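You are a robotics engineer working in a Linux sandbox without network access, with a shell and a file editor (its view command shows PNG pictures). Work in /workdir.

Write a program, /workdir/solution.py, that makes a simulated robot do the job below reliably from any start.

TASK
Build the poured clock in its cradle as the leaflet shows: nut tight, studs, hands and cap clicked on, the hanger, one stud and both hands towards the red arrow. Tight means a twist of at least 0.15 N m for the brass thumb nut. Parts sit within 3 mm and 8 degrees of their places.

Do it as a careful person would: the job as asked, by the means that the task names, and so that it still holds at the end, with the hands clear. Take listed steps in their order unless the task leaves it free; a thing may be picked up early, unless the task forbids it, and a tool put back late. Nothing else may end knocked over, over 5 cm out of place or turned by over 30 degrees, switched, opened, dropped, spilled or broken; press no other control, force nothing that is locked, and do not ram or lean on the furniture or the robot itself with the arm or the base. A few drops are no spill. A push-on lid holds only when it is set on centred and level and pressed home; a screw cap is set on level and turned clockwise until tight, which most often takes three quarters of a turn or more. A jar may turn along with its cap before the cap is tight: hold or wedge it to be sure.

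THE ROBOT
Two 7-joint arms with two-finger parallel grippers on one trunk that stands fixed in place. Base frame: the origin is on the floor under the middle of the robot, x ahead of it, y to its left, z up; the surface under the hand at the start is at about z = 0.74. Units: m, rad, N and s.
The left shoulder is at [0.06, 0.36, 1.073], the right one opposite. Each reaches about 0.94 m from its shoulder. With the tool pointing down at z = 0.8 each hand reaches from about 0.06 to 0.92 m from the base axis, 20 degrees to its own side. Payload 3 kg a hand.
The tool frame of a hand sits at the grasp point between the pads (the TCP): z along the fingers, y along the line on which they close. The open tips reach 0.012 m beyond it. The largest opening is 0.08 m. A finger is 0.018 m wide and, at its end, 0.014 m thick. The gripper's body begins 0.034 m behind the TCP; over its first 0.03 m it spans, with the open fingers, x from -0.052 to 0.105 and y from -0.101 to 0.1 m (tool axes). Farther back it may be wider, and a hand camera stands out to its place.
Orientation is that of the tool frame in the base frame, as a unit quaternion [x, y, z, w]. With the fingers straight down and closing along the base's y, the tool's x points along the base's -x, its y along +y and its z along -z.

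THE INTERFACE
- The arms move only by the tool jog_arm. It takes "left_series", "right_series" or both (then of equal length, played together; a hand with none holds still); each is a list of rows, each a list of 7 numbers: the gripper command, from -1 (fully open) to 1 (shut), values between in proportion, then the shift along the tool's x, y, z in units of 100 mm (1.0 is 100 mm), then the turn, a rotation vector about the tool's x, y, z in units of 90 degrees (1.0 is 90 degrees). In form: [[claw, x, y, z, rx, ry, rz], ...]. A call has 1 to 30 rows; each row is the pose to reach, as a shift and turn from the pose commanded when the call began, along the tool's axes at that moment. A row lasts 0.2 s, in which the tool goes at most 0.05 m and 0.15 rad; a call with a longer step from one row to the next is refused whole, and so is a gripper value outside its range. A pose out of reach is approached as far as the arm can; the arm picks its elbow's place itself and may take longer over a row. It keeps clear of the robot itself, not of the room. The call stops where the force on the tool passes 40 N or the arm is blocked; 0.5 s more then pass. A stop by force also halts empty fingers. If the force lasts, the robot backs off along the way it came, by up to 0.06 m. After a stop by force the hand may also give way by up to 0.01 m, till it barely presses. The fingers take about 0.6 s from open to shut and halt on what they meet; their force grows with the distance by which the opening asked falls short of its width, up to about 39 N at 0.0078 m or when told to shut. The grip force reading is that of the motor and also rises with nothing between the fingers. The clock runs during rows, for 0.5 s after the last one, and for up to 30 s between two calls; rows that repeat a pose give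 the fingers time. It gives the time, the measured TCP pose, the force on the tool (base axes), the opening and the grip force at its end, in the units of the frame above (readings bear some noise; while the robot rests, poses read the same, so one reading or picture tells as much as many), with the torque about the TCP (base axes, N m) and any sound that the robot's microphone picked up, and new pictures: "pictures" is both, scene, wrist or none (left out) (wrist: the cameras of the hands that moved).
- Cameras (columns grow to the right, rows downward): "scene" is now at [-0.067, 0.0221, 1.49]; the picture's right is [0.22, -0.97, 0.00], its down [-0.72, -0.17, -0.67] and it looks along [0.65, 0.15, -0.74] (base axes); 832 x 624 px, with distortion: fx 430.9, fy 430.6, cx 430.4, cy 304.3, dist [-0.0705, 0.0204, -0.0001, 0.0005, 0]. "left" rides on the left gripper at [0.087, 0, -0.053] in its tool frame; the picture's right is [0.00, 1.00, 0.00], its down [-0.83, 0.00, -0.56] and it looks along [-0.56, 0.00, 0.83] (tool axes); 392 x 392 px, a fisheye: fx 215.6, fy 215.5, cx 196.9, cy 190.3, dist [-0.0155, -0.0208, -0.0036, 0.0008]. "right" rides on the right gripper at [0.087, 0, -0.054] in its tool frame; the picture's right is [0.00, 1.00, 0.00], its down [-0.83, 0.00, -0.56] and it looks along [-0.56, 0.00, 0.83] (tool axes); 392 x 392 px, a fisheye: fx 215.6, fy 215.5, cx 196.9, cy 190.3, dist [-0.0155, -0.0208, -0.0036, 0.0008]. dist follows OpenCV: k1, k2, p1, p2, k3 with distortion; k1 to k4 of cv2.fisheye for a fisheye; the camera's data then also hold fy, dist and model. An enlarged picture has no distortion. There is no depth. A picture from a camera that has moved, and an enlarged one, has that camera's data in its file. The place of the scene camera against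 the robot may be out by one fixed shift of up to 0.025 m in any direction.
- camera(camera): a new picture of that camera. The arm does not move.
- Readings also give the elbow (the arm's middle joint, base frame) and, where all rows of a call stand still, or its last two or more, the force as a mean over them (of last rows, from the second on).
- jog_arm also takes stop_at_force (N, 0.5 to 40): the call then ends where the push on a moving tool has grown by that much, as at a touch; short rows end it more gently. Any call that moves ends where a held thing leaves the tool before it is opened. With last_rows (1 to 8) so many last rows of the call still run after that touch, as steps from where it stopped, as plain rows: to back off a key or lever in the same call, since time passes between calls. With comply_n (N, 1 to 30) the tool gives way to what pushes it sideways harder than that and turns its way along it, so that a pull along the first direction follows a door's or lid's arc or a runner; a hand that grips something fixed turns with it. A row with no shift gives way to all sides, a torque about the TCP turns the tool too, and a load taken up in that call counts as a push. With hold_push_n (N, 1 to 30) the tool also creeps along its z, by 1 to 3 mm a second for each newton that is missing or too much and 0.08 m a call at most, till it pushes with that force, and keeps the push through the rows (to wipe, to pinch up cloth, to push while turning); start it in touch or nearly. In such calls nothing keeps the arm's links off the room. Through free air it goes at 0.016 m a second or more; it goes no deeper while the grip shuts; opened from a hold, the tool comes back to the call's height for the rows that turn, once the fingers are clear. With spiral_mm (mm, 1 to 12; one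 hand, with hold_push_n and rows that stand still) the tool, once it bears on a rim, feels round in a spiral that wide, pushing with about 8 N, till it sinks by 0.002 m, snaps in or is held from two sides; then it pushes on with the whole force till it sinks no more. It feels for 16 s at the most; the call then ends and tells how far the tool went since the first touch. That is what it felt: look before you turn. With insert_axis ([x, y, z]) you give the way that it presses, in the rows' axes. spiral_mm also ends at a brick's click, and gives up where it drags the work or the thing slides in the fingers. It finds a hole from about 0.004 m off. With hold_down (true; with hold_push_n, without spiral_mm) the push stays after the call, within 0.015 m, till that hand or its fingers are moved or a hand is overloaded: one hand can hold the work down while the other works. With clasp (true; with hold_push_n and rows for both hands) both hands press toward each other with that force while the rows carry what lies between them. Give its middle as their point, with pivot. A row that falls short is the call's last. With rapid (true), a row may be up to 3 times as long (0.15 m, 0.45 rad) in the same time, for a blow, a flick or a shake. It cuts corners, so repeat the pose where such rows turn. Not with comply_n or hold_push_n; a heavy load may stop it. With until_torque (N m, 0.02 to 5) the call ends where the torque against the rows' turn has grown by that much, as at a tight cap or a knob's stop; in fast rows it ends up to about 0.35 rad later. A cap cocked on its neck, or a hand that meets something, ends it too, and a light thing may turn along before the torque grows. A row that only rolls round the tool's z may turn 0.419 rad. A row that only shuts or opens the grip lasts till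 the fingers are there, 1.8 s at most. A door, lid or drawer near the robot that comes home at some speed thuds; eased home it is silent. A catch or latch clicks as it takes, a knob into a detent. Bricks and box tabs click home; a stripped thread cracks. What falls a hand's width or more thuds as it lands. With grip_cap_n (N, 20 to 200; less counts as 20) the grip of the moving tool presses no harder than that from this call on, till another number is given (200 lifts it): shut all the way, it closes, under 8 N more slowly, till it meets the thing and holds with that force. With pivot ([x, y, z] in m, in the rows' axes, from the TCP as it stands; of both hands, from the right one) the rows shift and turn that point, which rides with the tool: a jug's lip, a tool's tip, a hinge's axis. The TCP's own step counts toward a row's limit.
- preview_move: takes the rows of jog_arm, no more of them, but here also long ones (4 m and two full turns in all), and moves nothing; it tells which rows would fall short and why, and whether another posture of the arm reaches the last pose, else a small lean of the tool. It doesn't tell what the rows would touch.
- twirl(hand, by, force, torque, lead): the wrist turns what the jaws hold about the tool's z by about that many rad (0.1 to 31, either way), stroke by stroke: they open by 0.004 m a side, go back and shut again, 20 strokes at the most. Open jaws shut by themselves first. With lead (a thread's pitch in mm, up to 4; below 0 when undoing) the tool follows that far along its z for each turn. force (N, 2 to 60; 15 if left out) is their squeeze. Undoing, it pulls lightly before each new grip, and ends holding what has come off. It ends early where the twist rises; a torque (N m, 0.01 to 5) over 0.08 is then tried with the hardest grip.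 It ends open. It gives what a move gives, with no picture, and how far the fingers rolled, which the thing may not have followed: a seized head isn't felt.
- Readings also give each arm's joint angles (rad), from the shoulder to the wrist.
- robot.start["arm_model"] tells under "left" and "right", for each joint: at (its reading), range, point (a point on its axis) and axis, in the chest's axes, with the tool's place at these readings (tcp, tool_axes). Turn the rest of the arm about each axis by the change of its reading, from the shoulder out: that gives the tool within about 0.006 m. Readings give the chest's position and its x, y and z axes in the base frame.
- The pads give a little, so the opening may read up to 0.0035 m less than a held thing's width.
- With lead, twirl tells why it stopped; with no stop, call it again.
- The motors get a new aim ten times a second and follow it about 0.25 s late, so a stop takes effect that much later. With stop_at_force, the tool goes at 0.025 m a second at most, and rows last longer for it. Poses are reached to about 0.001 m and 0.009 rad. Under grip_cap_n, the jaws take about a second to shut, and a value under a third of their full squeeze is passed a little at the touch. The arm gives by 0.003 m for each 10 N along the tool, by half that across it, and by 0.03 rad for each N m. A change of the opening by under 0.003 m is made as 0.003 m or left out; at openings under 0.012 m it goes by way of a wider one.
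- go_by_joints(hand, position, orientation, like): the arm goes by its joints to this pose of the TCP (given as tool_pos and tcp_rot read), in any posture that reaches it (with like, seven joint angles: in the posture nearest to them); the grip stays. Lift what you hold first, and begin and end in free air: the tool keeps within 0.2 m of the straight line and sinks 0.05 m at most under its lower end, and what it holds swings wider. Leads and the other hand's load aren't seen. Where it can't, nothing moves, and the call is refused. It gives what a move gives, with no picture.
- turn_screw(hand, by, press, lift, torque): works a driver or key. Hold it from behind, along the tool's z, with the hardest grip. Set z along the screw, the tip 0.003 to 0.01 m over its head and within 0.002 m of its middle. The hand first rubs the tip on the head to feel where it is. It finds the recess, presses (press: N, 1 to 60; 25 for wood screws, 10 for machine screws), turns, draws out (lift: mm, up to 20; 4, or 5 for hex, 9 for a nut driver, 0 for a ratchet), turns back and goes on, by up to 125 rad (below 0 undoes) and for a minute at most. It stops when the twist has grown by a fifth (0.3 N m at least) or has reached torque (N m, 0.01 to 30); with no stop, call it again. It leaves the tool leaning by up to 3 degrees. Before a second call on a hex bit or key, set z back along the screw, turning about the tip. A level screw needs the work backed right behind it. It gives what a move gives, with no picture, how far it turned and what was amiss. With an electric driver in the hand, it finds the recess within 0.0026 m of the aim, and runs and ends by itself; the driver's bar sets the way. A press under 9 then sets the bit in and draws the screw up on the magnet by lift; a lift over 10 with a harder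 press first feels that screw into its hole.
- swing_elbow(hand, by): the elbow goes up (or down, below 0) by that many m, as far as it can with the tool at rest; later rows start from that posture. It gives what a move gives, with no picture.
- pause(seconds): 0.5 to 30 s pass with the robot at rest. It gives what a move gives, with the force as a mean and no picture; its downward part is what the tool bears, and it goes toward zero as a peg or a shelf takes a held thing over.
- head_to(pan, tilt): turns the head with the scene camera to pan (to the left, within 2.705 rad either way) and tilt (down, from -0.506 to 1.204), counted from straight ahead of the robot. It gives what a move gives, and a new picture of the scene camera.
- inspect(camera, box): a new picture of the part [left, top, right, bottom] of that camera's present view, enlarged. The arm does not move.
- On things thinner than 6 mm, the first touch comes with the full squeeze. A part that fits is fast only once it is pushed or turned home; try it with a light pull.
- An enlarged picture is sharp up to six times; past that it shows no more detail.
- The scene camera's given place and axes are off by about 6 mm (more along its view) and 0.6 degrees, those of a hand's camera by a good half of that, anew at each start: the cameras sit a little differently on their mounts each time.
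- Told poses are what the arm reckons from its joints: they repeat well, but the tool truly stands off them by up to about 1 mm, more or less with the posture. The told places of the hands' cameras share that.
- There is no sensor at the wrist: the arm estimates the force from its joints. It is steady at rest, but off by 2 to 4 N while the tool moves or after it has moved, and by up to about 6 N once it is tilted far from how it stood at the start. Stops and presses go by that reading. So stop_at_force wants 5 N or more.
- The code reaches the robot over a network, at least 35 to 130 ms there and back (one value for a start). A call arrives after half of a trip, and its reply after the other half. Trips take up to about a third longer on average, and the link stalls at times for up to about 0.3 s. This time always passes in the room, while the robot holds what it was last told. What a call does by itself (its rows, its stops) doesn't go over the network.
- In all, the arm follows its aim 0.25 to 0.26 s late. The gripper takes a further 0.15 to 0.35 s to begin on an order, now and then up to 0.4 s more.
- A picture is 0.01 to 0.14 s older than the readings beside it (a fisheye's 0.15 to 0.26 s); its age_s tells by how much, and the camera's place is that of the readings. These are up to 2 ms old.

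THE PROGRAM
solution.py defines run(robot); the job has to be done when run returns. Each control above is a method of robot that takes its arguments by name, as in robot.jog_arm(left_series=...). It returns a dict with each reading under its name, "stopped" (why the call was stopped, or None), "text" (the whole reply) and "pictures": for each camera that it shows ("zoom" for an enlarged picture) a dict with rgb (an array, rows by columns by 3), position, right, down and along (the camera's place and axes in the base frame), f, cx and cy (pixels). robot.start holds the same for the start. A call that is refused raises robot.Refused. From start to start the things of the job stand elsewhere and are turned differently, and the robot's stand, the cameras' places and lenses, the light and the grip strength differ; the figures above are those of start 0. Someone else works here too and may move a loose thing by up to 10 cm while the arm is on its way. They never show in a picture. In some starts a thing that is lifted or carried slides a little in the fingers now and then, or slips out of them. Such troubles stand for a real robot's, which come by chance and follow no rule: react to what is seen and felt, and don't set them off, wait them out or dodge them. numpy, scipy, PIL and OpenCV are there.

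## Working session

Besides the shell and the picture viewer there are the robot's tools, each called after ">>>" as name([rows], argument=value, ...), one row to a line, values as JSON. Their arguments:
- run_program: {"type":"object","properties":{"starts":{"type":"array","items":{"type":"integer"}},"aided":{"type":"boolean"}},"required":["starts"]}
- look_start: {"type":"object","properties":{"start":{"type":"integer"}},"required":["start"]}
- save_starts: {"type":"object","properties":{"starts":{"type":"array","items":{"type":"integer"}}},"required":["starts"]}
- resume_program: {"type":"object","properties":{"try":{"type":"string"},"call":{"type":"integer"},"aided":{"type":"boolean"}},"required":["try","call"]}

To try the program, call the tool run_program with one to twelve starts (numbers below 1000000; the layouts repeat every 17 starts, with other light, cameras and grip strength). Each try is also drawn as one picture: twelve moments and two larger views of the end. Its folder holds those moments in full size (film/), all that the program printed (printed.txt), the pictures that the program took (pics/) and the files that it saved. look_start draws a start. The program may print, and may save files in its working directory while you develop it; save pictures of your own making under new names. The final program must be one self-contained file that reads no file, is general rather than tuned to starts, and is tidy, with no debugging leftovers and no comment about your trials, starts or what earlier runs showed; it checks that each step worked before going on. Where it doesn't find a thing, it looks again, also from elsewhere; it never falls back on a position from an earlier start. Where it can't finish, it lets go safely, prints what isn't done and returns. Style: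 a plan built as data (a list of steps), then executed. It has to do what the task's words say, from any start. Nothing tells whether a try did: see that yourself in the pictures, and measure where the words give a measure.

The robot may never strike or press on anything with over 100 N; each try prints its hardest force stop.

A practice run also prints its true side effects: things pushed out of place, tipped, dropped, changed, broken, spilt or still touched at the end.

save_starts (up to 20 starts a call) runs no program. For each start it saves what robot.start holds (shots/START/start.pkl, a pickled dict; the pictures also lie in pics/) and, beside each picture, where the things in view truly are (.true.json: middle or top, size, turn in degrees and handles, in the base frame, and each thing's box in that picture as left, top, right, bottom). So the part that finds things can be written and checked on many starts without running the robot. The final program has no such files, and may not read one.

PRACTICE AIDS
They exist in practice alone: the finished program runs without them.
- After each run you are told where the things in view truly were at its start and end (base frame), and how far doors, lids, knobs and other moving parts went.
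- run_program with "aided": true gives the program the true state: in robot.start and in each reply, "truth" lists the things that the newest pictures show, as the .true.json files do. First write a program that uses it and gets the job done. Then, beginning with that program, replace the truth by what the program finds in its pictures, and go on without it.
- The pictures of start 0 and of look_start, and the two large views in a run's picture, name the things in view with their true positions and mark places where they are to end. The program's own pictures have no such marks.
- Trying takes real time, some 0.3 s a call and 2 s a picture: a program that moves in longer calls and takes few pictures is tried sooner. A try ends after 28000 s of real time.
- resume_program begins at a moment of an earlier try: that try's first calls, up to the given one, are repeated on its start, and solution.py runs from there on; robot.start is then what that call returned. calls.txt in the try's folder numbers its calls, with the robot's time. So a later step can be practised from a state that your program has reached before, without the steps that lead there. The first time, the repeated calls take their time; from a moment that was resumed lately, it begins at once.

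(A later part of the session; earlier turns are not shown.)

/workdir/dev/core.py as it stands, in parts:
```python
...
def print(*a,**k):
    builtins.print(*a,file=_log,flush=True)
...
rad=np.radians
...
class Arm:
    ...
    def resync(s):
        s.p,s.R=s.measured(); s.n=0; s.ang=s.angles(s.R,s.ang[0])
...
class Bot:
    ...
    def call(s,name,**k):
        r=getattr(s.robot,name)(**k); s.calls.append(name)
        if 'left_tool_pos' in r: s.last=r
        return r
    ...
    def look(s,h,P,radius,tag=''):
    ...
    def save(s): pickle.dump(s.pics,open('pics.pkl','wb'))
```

View /tmp/m.png

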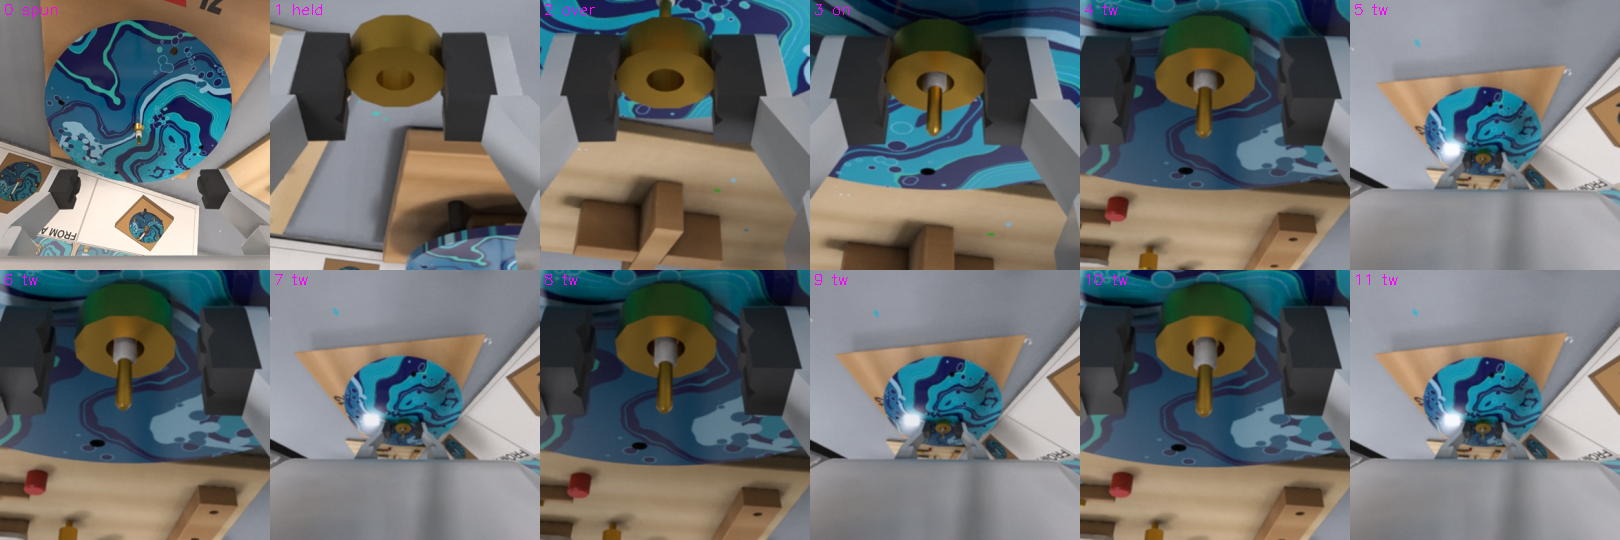

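```bash
cd /workdir; ls; ls dev runs; cat dev/core.py
```

```text
dev
pics
runs
shots
solution.py
start0
dev:
core.py
e1.py
e2.py
e3.py
e4.py
e5.py
e6.py
e7.py
face_ok.py
kin.py
lg
lib0.py
mont.py

runs:
002_start0
003_start0
004_start0
005_start12
006_start5
007_start5
008_start4
009_start4
010_start4
011_start4
012_start4
import numpy as np, pickle, cv2
from scipy.spatial.transform import Rotation
np.set_printoptions(precision=4, suppress=True, linewidth=200)
import builtins
_log=open('log.txt','w')
def print(*a,**k):
    builtins.print(*a,file=_log,flush=True)
UP=np.array([0,0,1.0])
rad=np.radians
def turn(v): return Rotation.from_rotvec(v).as_matrix()
def rotvec(R): return Rotation.from_matrix(R).as_rotvec()
def attitude(yaw, pitch=0.0, roll=0.0):
    """pitch>0: fingers point along heading (camera side down). roll>0: fingers point to the left of heading"""
    return turn([0,0,yaw]) @ turn([0,-pitch,0]) @ turn([roll,0,0]) @ np.diag([-1.0,1,-1])
def truth(r,name): return [t for t in r['truth'] if name in t['name']]
class Arm:
    def __init__(s,bot,side):
        s.bot,s.side=bot,side
        s.p,s.R=s.measured(); s.n=1; s.width=0.08
        s.ang=s.angles(s.R,0.0)
    def angles(s,R,near):
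        y,p,r=Rotation.from_matrix(R@np.diag([-1.0,1,-1])).as_euler('ZYX')
        return np.array([near+(y-near+np.pi)%(2*np.pi)-np.pi,-p,r])
    def read(s,k): return s.bot.last[f'{s.side}_{k}']
    def measured(s): return np.array(s.read('tool_pos')), Rotation.from_quat(s.read('tcp_rot')).as_matrix()
    def resync(s):
        s.p,s.R=s.measured(); s.n=0; s.ang=s.angles(s.R,s.ang[0])
    def row(s,p,R,w):
        return [float(np.clip(1-w/0.04,-1,1)),*(s.R.T@(p-s.p)*10),*(rotvec(s.R.T@R)/(np.pi/2))]
    def go(s,p=None,ang=None,width=None,step=0.045,astep=0.12,hold=0,n=None,free=True,tag='',**opt):
        p=s.p.copy() if p is None else np.array(p,float); a0=s.ang.copy(); p0=s.p.copy(); w0=s.width
        ang=a0 if ang is None else np.array(list(ang)+[0]*(3-len(ang)),float)
        width=w0 if width is None else width
        n=n or max(1,int(np.ceil(max(np.linalg.norm(p-p0)/step,np.linalg.norm(ang-a0)/astep))))
        way=[(p0+(p-p0)*t,a0+(ang-a0)*t,width) for t in np.minimum(np.arange(1,n+hold+1)/n,1)]
        return s.follow(way,free,tag,**opt)
    def follow(s,way,free=True,tag='',**opt):
        while way:
            part=[]
            for w in way[:30]:
                if part and np.linalg.norm(w[1]-s.ang)>2.8: break
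                part.append(w)
            way=way[len(part):]
            r=s.bot.call('jog_arm',**{s.side+'_series':[s.row(q,attitude(*a),w) for q,a,w in part]},**opt)
            s.p,s.ang,s.width=part[-1][0].copy(),part[-1][1].copy(),part[-1][2]; s.R=attitude(*s.ang)
            p1,R1=s.measured(); e=p1-s.p
            extra=[l for l in r['text'].split('\n') if not l.startswith(('time','left_','right_','chest','head','left joints','right joints'))]
            print(len(s.bot.calls),tag,s.side[0],p1,'e',(e*1000).round(1),'a',np.degrees(s.angles(R1,s.ang[0])).round(1),'F',s.read('ft_force'),'w',s.read('grip_width'),s.read('grip_force'),*extra)
            if r['stopped'] or 'hold_push_n' in opt or np.linalg.norm(e)>0.004 and free:
                s.resync(); return r
            if free and not way:
                s.n=min(s.n+1,5); k=1/s.n
                s.p=s.p+k*e; s.R=turn(k*rotvec(R1@s.R.T))@s.R
        return r
class Bot:
    def __init__(s,robot):
        s.robot=robot; s.last=robot.start; s.calls=[]; s.pics=[]
        s.left,s.right=Arm(s,'left'),Arm(s,'right')
    def call(s,name,**k):
        r=getattr(s.robot,name)(**k); s.calls.append(name)
        if 'left_tool_pos' in r: s.last=r
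        return r
    def zoom(s,cam,box,tag=''):
        r=s.call('inspect',camera=cam,box=[int(round(v)) for v in box]); p=r['pictures']['zoom']
        p['tag']=tag; p['cam']=cam; p['truth']=r.get('truth')
        if cam!='scene': p['tool']=getattr(s,cam).measured()
        s.pics.append(p); return p
    def look(s,h,P,radius,tag=''):
        if h=='scene':
            c=s.scene; q=np.array([c['right'],c['down'],c['along']])@(P-c['position']); r2=(q[0]**2+q[1]**2)/q[2]**2
            uv=np.array([c['cx'],c['cy']])+c['f']*q[:2]/q[2]*(1+c['dist'][0]*r2+c['dist'][1]*r2*r2); w=c['f']*radius/q[2]
            return s.zoom(h,[uv[0]-w,uv[1]-w*.75,uv[0]+w,uv[1]+w*.75],tag)
        p,R=getattr(s,h).measured(); q=R.T@(np.array(P)-p)-np.array([0.087,0,-0.053])
        c=np.array([q[1],q@[-0.8262,0,-0.5633],q@[-0.5633,0,0.8262]])
        r=np.hypot(c[0],c[1]); t=np.arctan2(r,c[2])
        uv=np.array([196,192])+215.6*t*(1-0.0155*t*t-0.0208*t**4)*c[:2]/max(r,1e-9); w=215.6*radius/np.linalg.norm(c)
        return s.zoom(h,[max(0,uv[0]-w),max(0,uv[1]-w),min(392,uv[0]+w),min(392,uv[1]+w)],tag)
    def save(s): pickle.dump(s.pics,open('pics.pkl','wb'))
```

```bash
cd /workdir/dev; cat kin.py; cat e5.py; cat face_ok.py; cat e7.py; cat mont.py; cat lg
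```

```text
class Chain:
    def __init__(s, model, chest):
        s.at=np.array(model['at']); s.range=np.array(model['range']); s.axis=np.array(model['axis']); s.axis/=np.linalg.norm(s.axis,axis=1)[:,None]
        s.point=np.array(model['point'])+chest; s.tcp=np.array(model['tcp'])+chest; s.axes=np.array(model['tool_axes']).T
    def forward(s,q):
        turns=Rotation.from_rotvec(s.axis*(q-s.at)[:,None]).as_matrix()
        R,t=np.eye(3),np.zeros(3); pts,axs=[],[]
        for T,p,a in zip(turns,s.point,s.axis):
            pts.append(R@p+t); axs.append(R@a)
            t=t+R@(p-T@p); R=R@T
        tcp=R@s.tcp+t; pts,axs=np.array(pts),np.array(axs)
        return tcp,R@s.axes,np.vstack([np.cross(axs,tcp-pts).T,axs.T]),pts
    def solve(s,p,R,q,rounds=60):
        lo,hi=s.range.T; q=np.array(q,float)
        for i in range(rounds):
            tcp,axes,J,_=s.forward(q)
            e=np.r_[p-tcp,rotvec(R@axes.T)]
            inv=J.T@np.linalg.inv(J@J.T+1e-4*np.eye(6))
            push=np.maximum(0,lo+0.6-q)-np.maximum(0,q-hi+0.6)
            dq=inv@e+(np.eye(7)-inv@J)@push*(0.5 if i<rounds-8 else 0)
            q=np.clip(q+dq*min(1,0.3/(np.abs(dq).max()+1e-9)),lo,hi)
            if np.abs(dq).max()<2e-4: break
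        return q,np.linalg.norm(e[:3])+0.1*np.linalg.norm(e[3:]),np.minimum(q-lo,hi-q).min()
def vec(a): return np.array([np.cos(a),np.sin(a),0])
def run(robot):
    b=Bot(robot); b.scene=robot.start['pictures']['scene']; L,R=b.left,b.right; s=robot.start
    T=truth(s,'movement')[0]; hm=rad(T['yaw']+90); mv=np.array(T['centre'])-0.009*vec(hm); top=T['foot_top_z'][0]+0.016
    T=truth(s,'cradle')[0]; hc=rad(T['yaw']+90); nest=np.array(T['centre'])-0.015*vec(hc)
    T=truth(s,'poured')[0]; fc=np.array(T['centre']); hf=rad(T['yaw'])
    try:
        R.go([0.35,-0.5,1.0],[-0.5])
        y0=hm-np.pi; y1=hc-np.pi
        L.go([mv[0],mv[1],top+0.06],[y0],0.075); L.go([mv[0],mv[1],top-0.001],step=0.02); L.go(width=0.0,tag='grip')
        L.go(L.p+[0,0,0.08]); b.look('left',L.p,0.05,'held')
        L.go([nest[0],nest[1],0.86],[y1]); L.go([nest[0],nest[1],0.80]);  b.look('left',L.p,0.05,'over')
        L.go([nest[0],nest[1],0.775],step=0.002,stop_at_force=6,tag='seat'); b.look('left',L.p,0.05,'in')
        r=L.go(width=0.068); L.go(L.p+[0,0,0.07]); b.look('left',nest+[0,0,0.02],0.06,'done'); print(truth(b.pics[-1],'movement'))
        L.go([0.55,0.4,0.95],[0])
        phi=rad(-60); u=vec(phi)
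        def att(phi,slope): return [phi+np.pi/2,0,-(np.pi/2-slope)]
        def tcp(contact,phi,slope,w,depth):
            u=vec(phi); z=u*np.cos(slope)-UP*np.sin(slope); y=u*np.sin(slope)+UP*np.cos(slope)
            return contact+y*w/2+z*(depth-0.012)
        rim=np.array([fc[0],fc[1],0.779])-0.085*u
        P=tcp(rim-[0,0,0.002],phi,rad(36),0.08,0.014)
        L.go(P-0.04*u+[0,0,0.08],att(phi,rad(36)),0.08); L.go(P-0.03*u+[0,0,0.003],step=0.02); L.go(P,step=0.005,stop_at_force=6,tag='under')
        b.look('scene',fc,0.16,'under')
        piv=rim+0.12*u; way=[]
        for t in np.linspace(0,1,16)[1:]:
            a=rad(23)*t; sl=rad(36-13*t); w=0.08+(0.012-0.08)*t
            way.append((tcp(piv+0.12*(-u*np.cos(a)+UP*np.sin(a)),phi,sl,w,0.014),np.array(att(phi,sl)),w))
        L.follow(way,tag='lever'); b.look('scene',fc,0.16,'lever')
        L.go(L.p-0.003*(u*np.sin(rad(23))+UP*np.cos(rad(23))),width=0.0,hold=4,tag='clamp'); b.look('scene',fc,0.16,'clamp'); print(truth(b.pics[-1],'poured'))
        L.go(L.p+[0,0,0.08],step=0.01,tag='lift'); L.go(None,att(phi,rad(17)),astep=0.03); b.look('scene',fc+[0,0,0.04],0.16,'lift'); print(truth(b.pics[-1],'poured'))
        b.look('left',L.p+0.08*u,0.12,'edge')
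        b.call('pause',seconds=5); b.look('scene',fc+[0,0,0.04],0.16,'lift'); T=truth(b.pics[-1],'poured')[0]; print(T)
        off=L.measured()[1].T@(np.array(T['centre'])-L.measured()[0]); print('off',off)
        d=(hc-hf+np.pi/4)%(np.pi/2)-np.pi/4; phi2=phi+d; print('phi2',np.degrees(phi2))
        A=att(phi2,rad(17)); u=vec(phi2)
        L.go(np.array([nest[0],nest[1],0.87])-attitude(*A)@off,A,step=0.02,astep=0.05,tag='carry')
        L.go(np.array([nest[0],nest[1],0.828])-attitude(*A)@off,step=0.01,tag='hover'); b.look('scene',nest+[0,0,0.04],0.16,'hover');b.look('left',nest+[0,0,0.05],0.03,'edge'); print(truth(b.pics[-1],'poured'),nest)
        L.go(np.array([nest[0],nest[1],0.811])-attitude(*A)@off,step=0.002,stop_at_force=5,tag='onpin'); b.look('scene',nest+[0,0,0.04],0.16,'onpin')
        p0=L.p.copy(); sl=rad(17); y=u*np.sin(sl)+UP*np.cos(sl); c0=p0-0.003*y+0.002*(-u*np.cos(sl)+UP*np.sin(sl))
        way=[]
        for t in np.linspace(0,1,20)[1:]:
            a=rad(17)*(1-t); w=min(0.08,0.008+0.072*t*1.4); sl=rad(17+19*max(0,(t-0.5)/0.5))
            c=np.array([nest[0],nest[1],0])-u*0.085*np.cos(a); c[2]=c0[2]+(0.783-c0[2])*t
            P=tcp(c,phi2,sl,w,0.014); P[2]=max(P[2],0.753+0.1*np.cos(sl)-0.043*np.sin(sl))
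            way.append((P,np.array(att(phi2,sl)),w))
        L.follow(way[:9],tag='lower'); b.look('scene',nest+[0,0,0.04],0.16,'lower')
        L.follow(way[9:],tag='lower'); b.look('scene',nest+[0,0,0.04],0.16,'lower2')
        L.go(L.p-0.035*u,step=0.005); L.go(L.p+[0,0,0.1]); b.look('scene',nest+[0,0,0.04],0.16,'end'); print(truth(b.pics[-1],'poured'),truth(b.pics[-1],'movem'))
        L.go([0.4,0.45,1.0],[0]); b.look('scene',fc,0.16,'stand')
    finally: b.save()
def vec(a): return np.array([np.cos(a),np.sin(a),0])
def att(phi,slope): return [phi+np.pi/2,0,-(np.pi/2-slope)]
def tcp(contact,phi,slope,w,depth):
    u=vec(phi); z=u*np.cos(slope)-UP*np.sin(slope); y=u*np.sin(slope)+UP*np.cos(slope)
    return contact+y*w/2+z*(depth-0.012)
def run(robot):
    b=Bot(robot); L,R=b.left,b.right; s=robot.start
    fc=np.array([0.676,0.331,0.782]); nest=np.array([0.7095,0.040,0]); hc=rad(194); hf=rad(-97)
    def show(c,tag,r=0.045):
        p=b.look('left',c,r,tag); T=[t for t in p['truth'] if 'poured' in t['name']]; print([(t['centre'],t['tilt'],t['yaw']) for t in T]); return T[0]
    try:
        phi=rad(-70); u=vec(phi)
        L.go(L.p-0.035*vec(rad(-60)),step=0.01)
        rim=np.array([fc[0],fc[1],0.779])-0.075*u
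        P=tcp(rim-[0,0,0.003],phi,rad(39),0.08,0.018)
        L.go(P-0.04*u,att(phi,rad(39)),step=0.01); L.go(P,step=0.004,stop_at_force=6); show(rim,'under')
        piv=rim+0.13*u; way=[]
        for t in np.linspace(0,1,13):
            a=rad(8)*t; sl=rad(39+2*t); w=0.08+(0.021-0.08)*t
            c=piv+0.13*(-u*np.cos(a)+UP*np.sin(a))
            way.append((tcp(c,phi,sl,w,0.018),np.array(att(phi,sl)),w))
        L.follow(way); show(L.p,'lever')
        L.go(width=0.0,tag='clamp'); show(L.p,'clamp')
        way=[]
        for t in np.linspace(0,1,13)[1:]:
            a=rad(8+15*t); sl=rad(41-18*t); w=(0.006+0.018*np.sin(sl-a))/np.cos(sl-a)
            c=piv+0.13*(-u*np.cos(a)+UP*np.sin(a))
            way.append((tcp(c,phi,sl,w,0.018),np.array(att(phi,sl)),0.0))
        for k in range(2):
            L.follow(way[k*6:k*6+6],tag='clamp'); show(L.p,'align')
        L.go(L.p+[0,0,0.06],step=0.01,tag='lift'); L.go(None,att(phi,rad(17)),astep=0.03); show(L.p+0.07*u,'lift',0.1)
        b.call('pause',seconds=5); T=show(L.p+0.07*u,'lift',0.1)
        off=L.measured()[1].T@(np.array(T['centre'])-L.measured()[0]); print('off',off)
        assert L.read('grip_width')>0.003
        b.scene=b.call('camera',camera='scene')['pictures']['scene']
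        b.look('scene',fc,0.16,'stand')
        phi2=rad(-76); A=att(phi2,rad(18)); u=vec(phi2)
        L.go(np.array([nest[0],nest[1],0.87])-attitude(*A)@off,A,step=0.02,astep=0.05,tag='carry')
        L.go(np.array([nest[0],nest[1],0.826])-attitude(*A)@off,step=0.01,tag='hover'); b.look('scene',nest+[0,0,0.8],0.14,'hover'); show(nest+[0,0,0.815],'hover',0.03)
        L.go(np.array([nest[0],nest[1],0.811])-attitude(*A)@off,step=0.002,stop_at_force=5,tag='onpin'); b.look('scene',nest+[0,0,0.8],0.14,'onpin')
        p0=L.p.copy(); sl=rad(18); y=u*np.sin(sl)+UP*np.cos(sl); z=u*np.cos(sl)-UP*np.sin(sl); c0=p0-0.003*y-0.006*z
        r0=np.linalg.norm((c0-nest)[:2]); way=[]
        for t in np.linspace(0,1,21)[1:]:
            w=min(0.08,0.008+0.072*t*1.3); sl=rad(18+20*max(0,(t-0.4)/0.6))
            c=nest-u*(r0+0.004*t); c[2]=c0[2]+(0.782-c0[2])*t
            P=tcp(c,phi2,sl,w,0.018); P[2]=max(P[2],0.752+0.1*np.cos(sl)-0.043*np.sin(sl))
            way.append((P,np.array(att(phi2,sl)),w))
        for k in range(4):
            L.follow(way[k*5:k*5+5],tag='lower'); show(L.p+0.04*u-[0,0,0.02],'lower',0.06)
        L.go(L.p-0.04*u,step=0.005); L.go(L.p+[0,0,0.1]-0.03*u); p=b.look('scene',nest+[0,0,0.8],0.14,'end'); print(truth(p,'poured'),truth(p,'movem'))
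    finally: b.save()
def vec(a): return np.array([np.cos(a),np.sin(a),0])
def run(robot):
    b=Bot(robot); L,R=b.left,b.right; s=robot.start
    nest=np.array([0.7095,0.0395,0]); hc=rad(194)
    def show(h,c,tag,r,name):
        p=b.look(h,np.array(c),r,tag); T=[t for t in p['truth'] if name in t['name']]; print(tag,[(t['centre'],t['tilt'],t['yaw']) for t in T]); return T[0] if T else None
    def say(r): print('  ',[l for l in r['text'].split('\n') if not l.startswith(('left_','chest','head','left joints','right joints','right_joint','right_elbow'))])
    try:
        L.go([0.6,0.2,0.95],[0]); L.go(nest+[0,0,0.83],[0],0.08); L.go(nest+[0,0,0.806],step=0.01)
        L.go(nest+[0,0,0.8025],step=0.001,hold=2,free=False,tag='press')
        L.go(None,[rad(28)],astep=0.05,free=False,tag='spin'); L.go(nest+[0,0,0.86]); show('left',nest+[0,0,0.79],'spun',0.09,'poured')
        L.go([0.4,0.45,1.0],[0])
        n=np.array([0.397,-0.166,0.74])
        R.go(n+[0,0,0.08],[rad(-25+15+30)],0.045); R.go(n+[0,0,0.0135],step=0.02); R.go(width=0,tag='grip'); R.go(n+[0,0,0.12]); show('right',R.p,'held',0.025,'nut')
        R.go(nest+[0,0,0.86],[rad(100)]); R.go(nest+[0,0,0.836],step=0.02); show('right',R.p,'over',0.025,'nut')
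        R.go(nest+[0,0,0.80],step=0.001,stop_at_force=5,tag='down'); show('right',R.p,'on',0.025,'nut')
        for i in range(4):
            r=b.call('twirl',hand='right',by=6.3,force=20,torque=0.25,lead=1.25); say(r); R.resync()
            show('right',R.p,'tw',0.025,'nut'); show('right',R.p,'tw',0.09,'poured')
            if 'tight' in r['text'] or 'twist' in r['text']: break
    finally: b.save()
import sys, pickle, numpy as np, cv2
def mont(ims, out, cols=3, size=500, tags=None):
    rows=(len(ims)+cols-1)//cols
    W=np.zeros((rows*size,cols*size,3),np.uint8)
    for i,im in enumerate(ims):
        k=size/max(im.shape[:2]); s=cv2.resize(im,None,fx=k,fy=k,interpolation=cv2.INTER_AREA if k<1 else cv2.INTER_CUBIC)[:size,:size]
        s=np.ascontiguousarray(s)
        if tags: cv2.putText(s,str(tags[i]),(3,14),0,0.5,(255,0,255),1)
        W[i//cols*size:i//cols*size+s.shape[0],i%cols*size:i%cols*size+s.shape[1]]=s
    cv2.imwrite(out,W[...,::-1])
if __name__=='__main__':
    P=pickle.load(open(sys.argv[1],'rb')); idx=eval(sys.argv[2]); 
    mont([P[i]['rgb'] for i in idx],'/tmp/m.png',int(sys.argv[3]),int(sys.argv[4]),[f"{i} {P[i].get('tag')}" for i in idx])
#!/bin/bash
d=${1:-$(ls -d /workdir/runs/* | tail -1)}
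cat $d/log.txt | tr -s ' ' | sed -e 's/stops so far: [0-9]*, the hardest at [0-9]* N//' -e 's/the force on the tool changed by as much as was asked[^)]*)*/touch/' -e "s/'size': [^]]*], //g" | cut -c1-${W:-330}
```

View /workdir/start0/pics/000_scene.png

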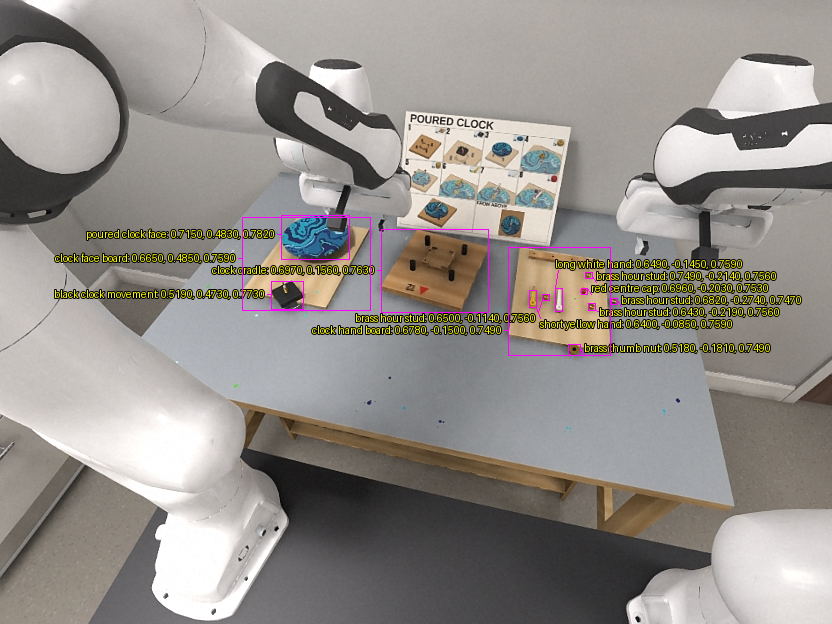

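```bash
cd /workdir; ls shots/4 shots/4/pics; python3 -c "
import json
for t in json.load(open('shots/4/pics/000_scene.true.json')) if isinstance(json.load(open('shots/4/pics/000_scene.true.json')),list) else json.load(open('shots/4/pics/000_scene.true.json')).items(): print(t)
"; cat runs/012_start4/calls.txt | tail -15; W=900 dev/lg
```

```text
shots/4:
pics
start.pkl

shots/4/pics:
000_left.json
000_left.png
000_left.true.json
000_right.json
000_right.png
000_right.true.json
000_scene.json
000_scene.png
000_scene.true.json
('time_s', 0.0)
('things', [{'name': 'clock cradle', 'centre': [0.694, 0.036, 0.763], 'size': [0.2, 0.23, 0.046], 'yaw': 104.0, 'tilt': 0, 'foot_top_z': [0.74, 0.786], 'box': [384, 223, 482, 302]}, {'name': 'black clock movement', 'centre': [0.513, 0.298, 0.773], 'size': [0.056, 0.074, 0.048], 'yaw': 48.0, 'tilt': 0, 'foot_top_z': [0.749, 0.796], 'box': [288, 292, 326, 323]}, {'name': 'poured clock face', 'centre': [0.676, 0.331, 0.782], 'size': [0.17, 0.17, 0.006], 'yaw': -97.0, 'tilt': 0, 'foot_top_z': [0.779, 0.785], 'box': [269, 225, 342, 276]}, {'name': 'brass thumb nut', 'centre': [0.397, -0.166, 0.744], 'size': [0.023, 0.023, 0.009], 'yaw': -25.0, 'tilt': 0, 'foot_top_z': [0.74, 0.749], 'box': [516, 366, 528, 378]}, {'name': 'brass hour stud', 'centre': [0.739, -0.278, 0.756], 'size': [0.013, 0.013, 0.014], 'yaw': 111.0, 'tilt': 0, 'foot_top_z': [0.749, 0.763], 'box': [556, 249, 562, 255]}, {'name': 'brass hour stud', 'centre': [0.671, -0.357, 0.756], 'size': [0.013, 0.013, 0.014], 'yaw': -138.0, 'tilt': 0, 'foot_top_z': [0.749, 0.763], 'box': [593, 270, 600, 277]}, {'name': 'brass hour stud', 'centre': [0.824, -0.305, 0.756], 'size': [0.013, 0.013, 0.014], 'yaw': 127.0, 'tilt': 0, 'foot_top_z': [0.749, 0.763], 'box': [563, 227, 568, 233]},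 {'name': 'brass hour stud', 'centre': [0.711, -0.239, 0.756], 'size': [0.013, 0.013, 0.014], 'yaw': 102.0, 'tilt': 0, 'foot_top_z': [0.749, 0.763], 'box': [541, 256, 547, 262]}, {'name': 'short yellow hand', 'centre': [0.64, -0.185, 0.759], 'size': [0.016, 0.052, 0.004], 'yaw': -90.0, 'tilt': 0, 'foot_top_z': [0.757, 0.761], 'box': [521, 271, 528, 288]}, {'name': 'long white hand', 'centre': [0.649, -0.245, 0.759], 'size': [0.016, 0.07, 0.004], 'yaw': -90.0, 'tilt': 0, 'foot_top_z': [0.757, 0.761], 'box': [547, 267, 555, 289]}, {'name': 'red centre cap', 'centre': [0.686, -0.169, 0.753], 'size': [0.013, 0.013, 0.009], 'yaw': -86.0, 'tilt': 0, 'foot_top_z': [0.749, 0.758], 'box': [512, 263, 519, 269]}, {'name': 'clock face board', 'centre': [0.627, 0.337, 0.759], 'size': [0.22, 0.3, 0.039], 'yaw': -97.0, 'tilt': 0, 'foot_top_z': [0.74, 0.779], 'box': [229, 228, 364, 333]}, {'name': 'clock leaflet', 'centre': [0.947, 0.043, 0.873], 'size': [0.42, 0.193, 0.265], 'yaw': -90.0, 'tilt': 0, 'foot_top_z': [0.74, 1.005], 'box': [354, 98, 524, 225]}, {'name': 'clock hand board', 'centre': [0.678, -0.25, 0.749], 'size': [0.22, 0.3, 0.019], 'yaw': -90.0, 'tilt': 0, 'foot_top_z': [0.74, 0.759], 'box': [501, 229, 608, 326]}])
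70 91.1 s inspect
71 97.0 s jog_arm
72 97.1 s inspect
73 116.2 s twirl
74 116.2 s inspect
75 116.3 s inspect
76 144.7 s twirl
77 144.8 s inspect
78 144.8 s inspect
79 172.9 s twirl
80 173.0 s inspect
81 173.0 s inspect
82 201.6 s twirl
83 201.6 s inspect
84 201.7 s inspect
1 l [0.6006 0.2003 0.9496] e [ 0.6 0.3 -0.4] a [-0.1 -0. 0. ] F [-0.7, -0.8, -0.1] w 0.0785 0.1
2 l [0.7086 0.0397 0.8294] e [-0.9 0.2 -0.6] a [-0.1 -0.1 0.1] F [-0.1, -0.7, 1.3] w 0.0785 0.0
3 l [0.7093 0.0391 0.8062] e [-0.2 -0.4 0.2] a [-0.1 -0. 0. ] F [-0.6, 1.8, 0.7] w 0.0785 0.1
4 press l [0.7093 0.039 0.8035] e [-0.2 -0.5 1. ] a [-0.1 -0. 0. ] F [-0.1, -0.1, 2.7] w 0.0785 0.0
5 spin l [0.7097 0.0392 0.8034] e [ 0.2 -0.3 0.9] a [28. -0. 0.] F [1.5, 1.3, 2.3] w 0.0785 0.0
6 l [0.7092 0.0396 0.859 ] e [-0.3 0.1 -1. ] a [28. -0.1 0.1] F [-1.1, -0.1, -1.6] w 0.0785 0.1
spun [([0.71, 0.039, 0.789], 0, -83.0)]
8 l [0.4005 0.4499 0.9991] e [ 0.5 -0.1 -0.9] a [0.3 0.2 0.1] F [-0.1, 0.5, 1.2] w 0.0785 0.1
9 r [ 0.3965 -0.1662 0.8197] e [-0.5 -0.2 -0.3] a [20. 0.1 0.1] F [0.6, 0.5, -1.1] w 0.045 0.1
10 r [ 0.3963 -0.1664 0.7537] e [-0.7 -0.4 0.2] a [19.9 -0.1 0. ] F [0.1, 0.1, 0.6] w 0.045 0.1
11 grip r [ 0.3964 -0.1666 0.7536] e [-0.4 -0.5 0. ] a [20. -0.1 0. ] F [-0.4, 0.3, 0.0] w 0.0214 47.2
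12 r [ 0.3962 -0.1663 0.8599] e [-0.8 -0.3 -0.1] a [19.9 -0.1 0. ] F [0.3, 0.4, -2.2] w 0.0214 46.5
held [([0.397, -0.166, 0.851], 0, -25.0)]
14 r [0.7098 0.0395 0.86 ] e [ 0.3 -0. 0. ] a [100. 0.1 0.2] F [-0.4, -0.7, -1.1] w 0.0214 46.8
15 r [0.7097 0.0393 0.8357] e [ 0.2 -0.2 -0.3] a [100. 0.1 0.1] F [0.3, 0.1, -0.5] w 0.0214 47.9
over [([0.709, 0.04, 0.826], 0, 55.0)]
17 down r [0.71 0.0391 0.8107] e [ 0.5 -0.4 4.7] a [100. 0. 0.2] F [1.1, -0.1, 0.3] w 0.0214 47.2 stopped in row 27 (right hand): touch
on [([0.709, 0.04, 0.801], 0, 55.0)]
 ['time: 116.2', 'right_tool_pos: [0.709, 0.04, 0.8096]', 'right_tcp_rot: [0.644, 0.765, 0.0, -0.001]', 'right_ft_force: [0.9, 0.3, -1.5]', 'right_mean force: [0.85, 0.24, -1.39]', 'right_moment: [-0.03, 0.07, -0.06]', 'right_grip_width: 0.0349', 'right_grip_force: 0.2', 'fingers rolled: 6.283', 'strokes: 3']
tw [([0.709, 0.04, 0.8], 0, 55.0)]
tw [([0.709, 0.041, 0.789], 0, -87.0)]
 ['time: 144.7', 'right_tool_pos: [0.7094, 0.039, 0.8088]', 'right_tcp_rot: [0.645, 0.764, 0.002, -0.003]', 'right_ft_force: [0.0, -0.8, 0.0]', 'right_mean force: [-0.12, -1.01, 0.16]', 'right_moment: [0.05, -0.03, 0.05]', 'right_grip_width: 0.0349', 'right_grip_force: 0.1', 'fingers rolled: 6.283', 'strokes: 3']
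tw [([0.709, 0.04, 0.8], 0, 55.0)]
tw [([0.709, 0.04, 0.789], 0, -89.0)]
 ['time: 172.9', 'right_tool_pos: [0.7081, 0.0397, 0.808]', 'right_tcp_rot: [0.647, 0.762, 0.004, -0.001]', 'right_ft_force: [1.4, 0.7, -0.2]', 'right_mean force: [1.46, 0.81, -0.27]', 'right_moment: [-0.23, 0.15, -0.01]', 'right_grip_width: 0.0349', 'right_grip_force: 0.1', 'fingers rolled: 6.283', 'strokes: 3']
tw [([0.708, 0.04, 0.799], 0, 55.0)]
tw [([0.708, 0.041, 0.789], 0, -89.0)]
 ['time: 201.6', 'right_tool_pos: [0.7083, 0.0388, 0.8076]', 'right_tcp_rot: [0.649, 0.76, 0.002, -0.002]', 'right_ft_force: [0.0, 0.0, -1.6]', 'right_mean force: [0.52, 0.23, -1.69]', 'right_moment: [-0.01, 0.06, -0.08]', 'right_grip_width: 0.0349', 'right_grip_force: 0.1', 'fingers rolled: 6.283', 'strokes: 3']
tw [([0.708, 0.039, 0.798], 0, 54.0)]
tw [([0.708, 0.039, 0.789], 0, -89.0)]
```

```bash
cd /workdir/dev; cat > e8.py <<'EOF'
def vec(a): return np.array([np.cos(a),np.sin(a),0])
def run(robot):
    b=Bot(robot); L,R=b.left,b.right; s=robot.start
    nest=np.array([0.7085,0.0395,0]); hc=rad(194)
    def show(h,c,tag,r,name):
        p=b.look(h,np.array(c),r,tag); T=[t for t in p['truth'] if name in t['name']]; print(tag,[(t['centre'],t['tilt'],t['yaw']) for t in T]); return T[0] if T else None
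    def say(r): print('  ',[l for l in r['text'].split('\n') if not l.startswith(('left_','chest','head','left joints','right joints','right_joint','right_elbow'))], r['stopped'], [k for k in r if not k.startswith(('left','right'))])
    try:
        for i in range(4):
            r=b.call('twirl',hand='right',by=6.3,force=20,torque=0.2,lead=0.75); say(r); R.resync()
            show('right',R.p,'tw',0.025,'nut'); show('right',R.p,'tw',0.09,'poured')
            if r['fingers rolled']<6: break
    finally: b.save()
EOF
sed -i "s/s.robot=robot; s.last=robot.start;/s.robot=robot; s.last=robot.start if 'left_tool_pos' in robot.start else robot.pause(seconds=0.5);/" core.py
cat core.py e8.py > ../solution.py
```

```text
(no output)
```

>>> resume_program(try="runs/012_start4", call=82, aided=true)

```text
start 4: the program ran to its end; ended at 282 s after 9 calls; force stops 0; side effects: none; picture: runs/013_start4/film.png
truly, at the start (base frame, m): clock cradle middle [0.694, 0.036, 0.763], turned 104.0 degrees; black clock movement middle [0.513, 0.298, 0.773], turned 48.0 degrees; poured clock face middle [0.676, 0.331, 0.782], turned -97.0 degrees; brass thumb nut middle [0.397, -0.166, 0.744], turned -25.0 degrees; brass hour stud middle [0.739, -0.278, 0.756], turned 111.0 degrees; brass hour stud middle [0.671, -0.357, 0.756], turned -138.0 degrees; brass hour stud middle [0.824, -0.305, 0.756], turned 127.0 degrees; brass hour stud middle [0.711, -0.239, 0.756], turned 102.0 degrees; short yellow hand middle [0.64, -0.185, 0.759], turned -90.0 degrees; long white hand middle [0.649, -0.245, 0.759], turned -90.0 degrees; red centre cap middle [0.686, -0.169, 0.753], turned -86.0 degrees; clock face board middle [0.627, 0.337, 0.759], turned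 -97.0 degrees; clock leaflet middle [0.947, 0.043, 0.873], turned -90.0 degrees; clock hand board middle [0.678, -0.25, 0.749], turned -90.0 degrees
truly, at the end (base frame, m): clock cradle middle [0.694, 0.036, 0.763], turned 104.0 degrees; black clock movement middle [0.7, 0.038, 0.794], turned 104.0 degrees; poured clock face middle [0.708, 0.041, 0.789], turned -90.0 degrees; brass thumb nut middle [0.709, 0.04, 0.796], turned 52.0 degrees; brass hour stud middle [0.671, -0.357, 0.756], turned -138.0 degrees; brass hour stud middle [0.711, -0.239, 0.756], turned 102.0 degrees; short yellow hand middle [0.64, -0.185, 0.759], turned -90.0 degrees; long white hand middle [0.649, -0.245, 0.759], turned -90.0 degrees; red centre cap middle [0.686, -0.169, 0.753], turned -86.0 degrees; clock leaflet middle [0.947, 0.043, 0.873], turned -90.0 degrees; clock hand board middle [0.678, -0.25, 0.749], turned -90.0 degrees; clock face board middle [0.627, 0.337, 0.759], turned -97.0 degrees
```

```bash
cd /workdir/dev; W=1200 ./lg
```

```text
 ['time: 230.1', 'right_tool_pos: [0.7085, 0.0391, 0.8067]', 'right_tcp_rot: [0.651, 0.759, 0.002, 0.001]', 'right_ft_force: [0.6, 0.0, -0.5]', 'right_mean force: [0.55, 0.12, -0.52]', 'right_moment: [-0.06, 0.12, 0.07]', 'right_grip_width: 0.0349', 'right_grip_force: 0.0', 'fingers rolled: 6.283', 'strokes: 3'] None ['stopped', 'text', 'time', 'chest position', 'chest axes', 'head pan, tilt', 'fingers rolled', 'strokes', 'truth', 'pictures']
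tw [([0.708, 0.039, 0.797], 0, 54.0)]
tw [([0.708, 0.04, 0.789], 0, -90.0)]
 ['time: 258.3', 'right_tool_pos: [0.7089, 0.0399, 0.8058]', 'right_tcp_rot: [0.651, 0.759, 0.0, 0.002]', 'right_ft_force: [0.5, 0.3, -0.7]', 'right_mean force: [0.61, 0.34, -0.65]', 'right_moment: [-0.1, 0.08, -0.03]', 'right_grip_width: 0.0349', 'right_grip_force: 0.1', 'fingers rolled: 6.283', 'strokes: 3'] None ['stopped', 'text', 'time', 'chest position', 'chest axes', 'head pan, tilt', 'fingers rolled', 'strokes', 'truth', 'pictures']
tw [([0.709, 0.04, 0.796], 0, 55.0)]
tw [([0.708, 0.041, 0.789], 0, -93.0)]
 ['time: 281.5', 'right_tool_pos: [0.7091, 0.0399, 0.8058]', 'right_tcp_rot: [-0.513, 0.858, 0.0, 0.0]', 'right_ft_force: [0.2, -0.8, 0.4]', 'right_mean force: [0.36, -0.77, 0.34]', 'right_moment: [0.12, -0.03, 0.05]', 'right_grip_width: 0.0349', 'right_grip_force: 0.1', 'fingers rolled: 0.506', 'strokes: 2', 'stopped: the twist at the wrist rose to the torque asked for'] the twist at the wrist rose to the torque asked for ['stopped', 'text', 'time', 'chest position', 'chest axes', 'head pan, tilt', 'fingers rolled', 'strokes', 'truth', 'pictures']
tw [([0.709, 0.04, 0.796], 0, 52.0)]
tw [([0.708, 0.041, 0.789], 0, -90.0)]
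```

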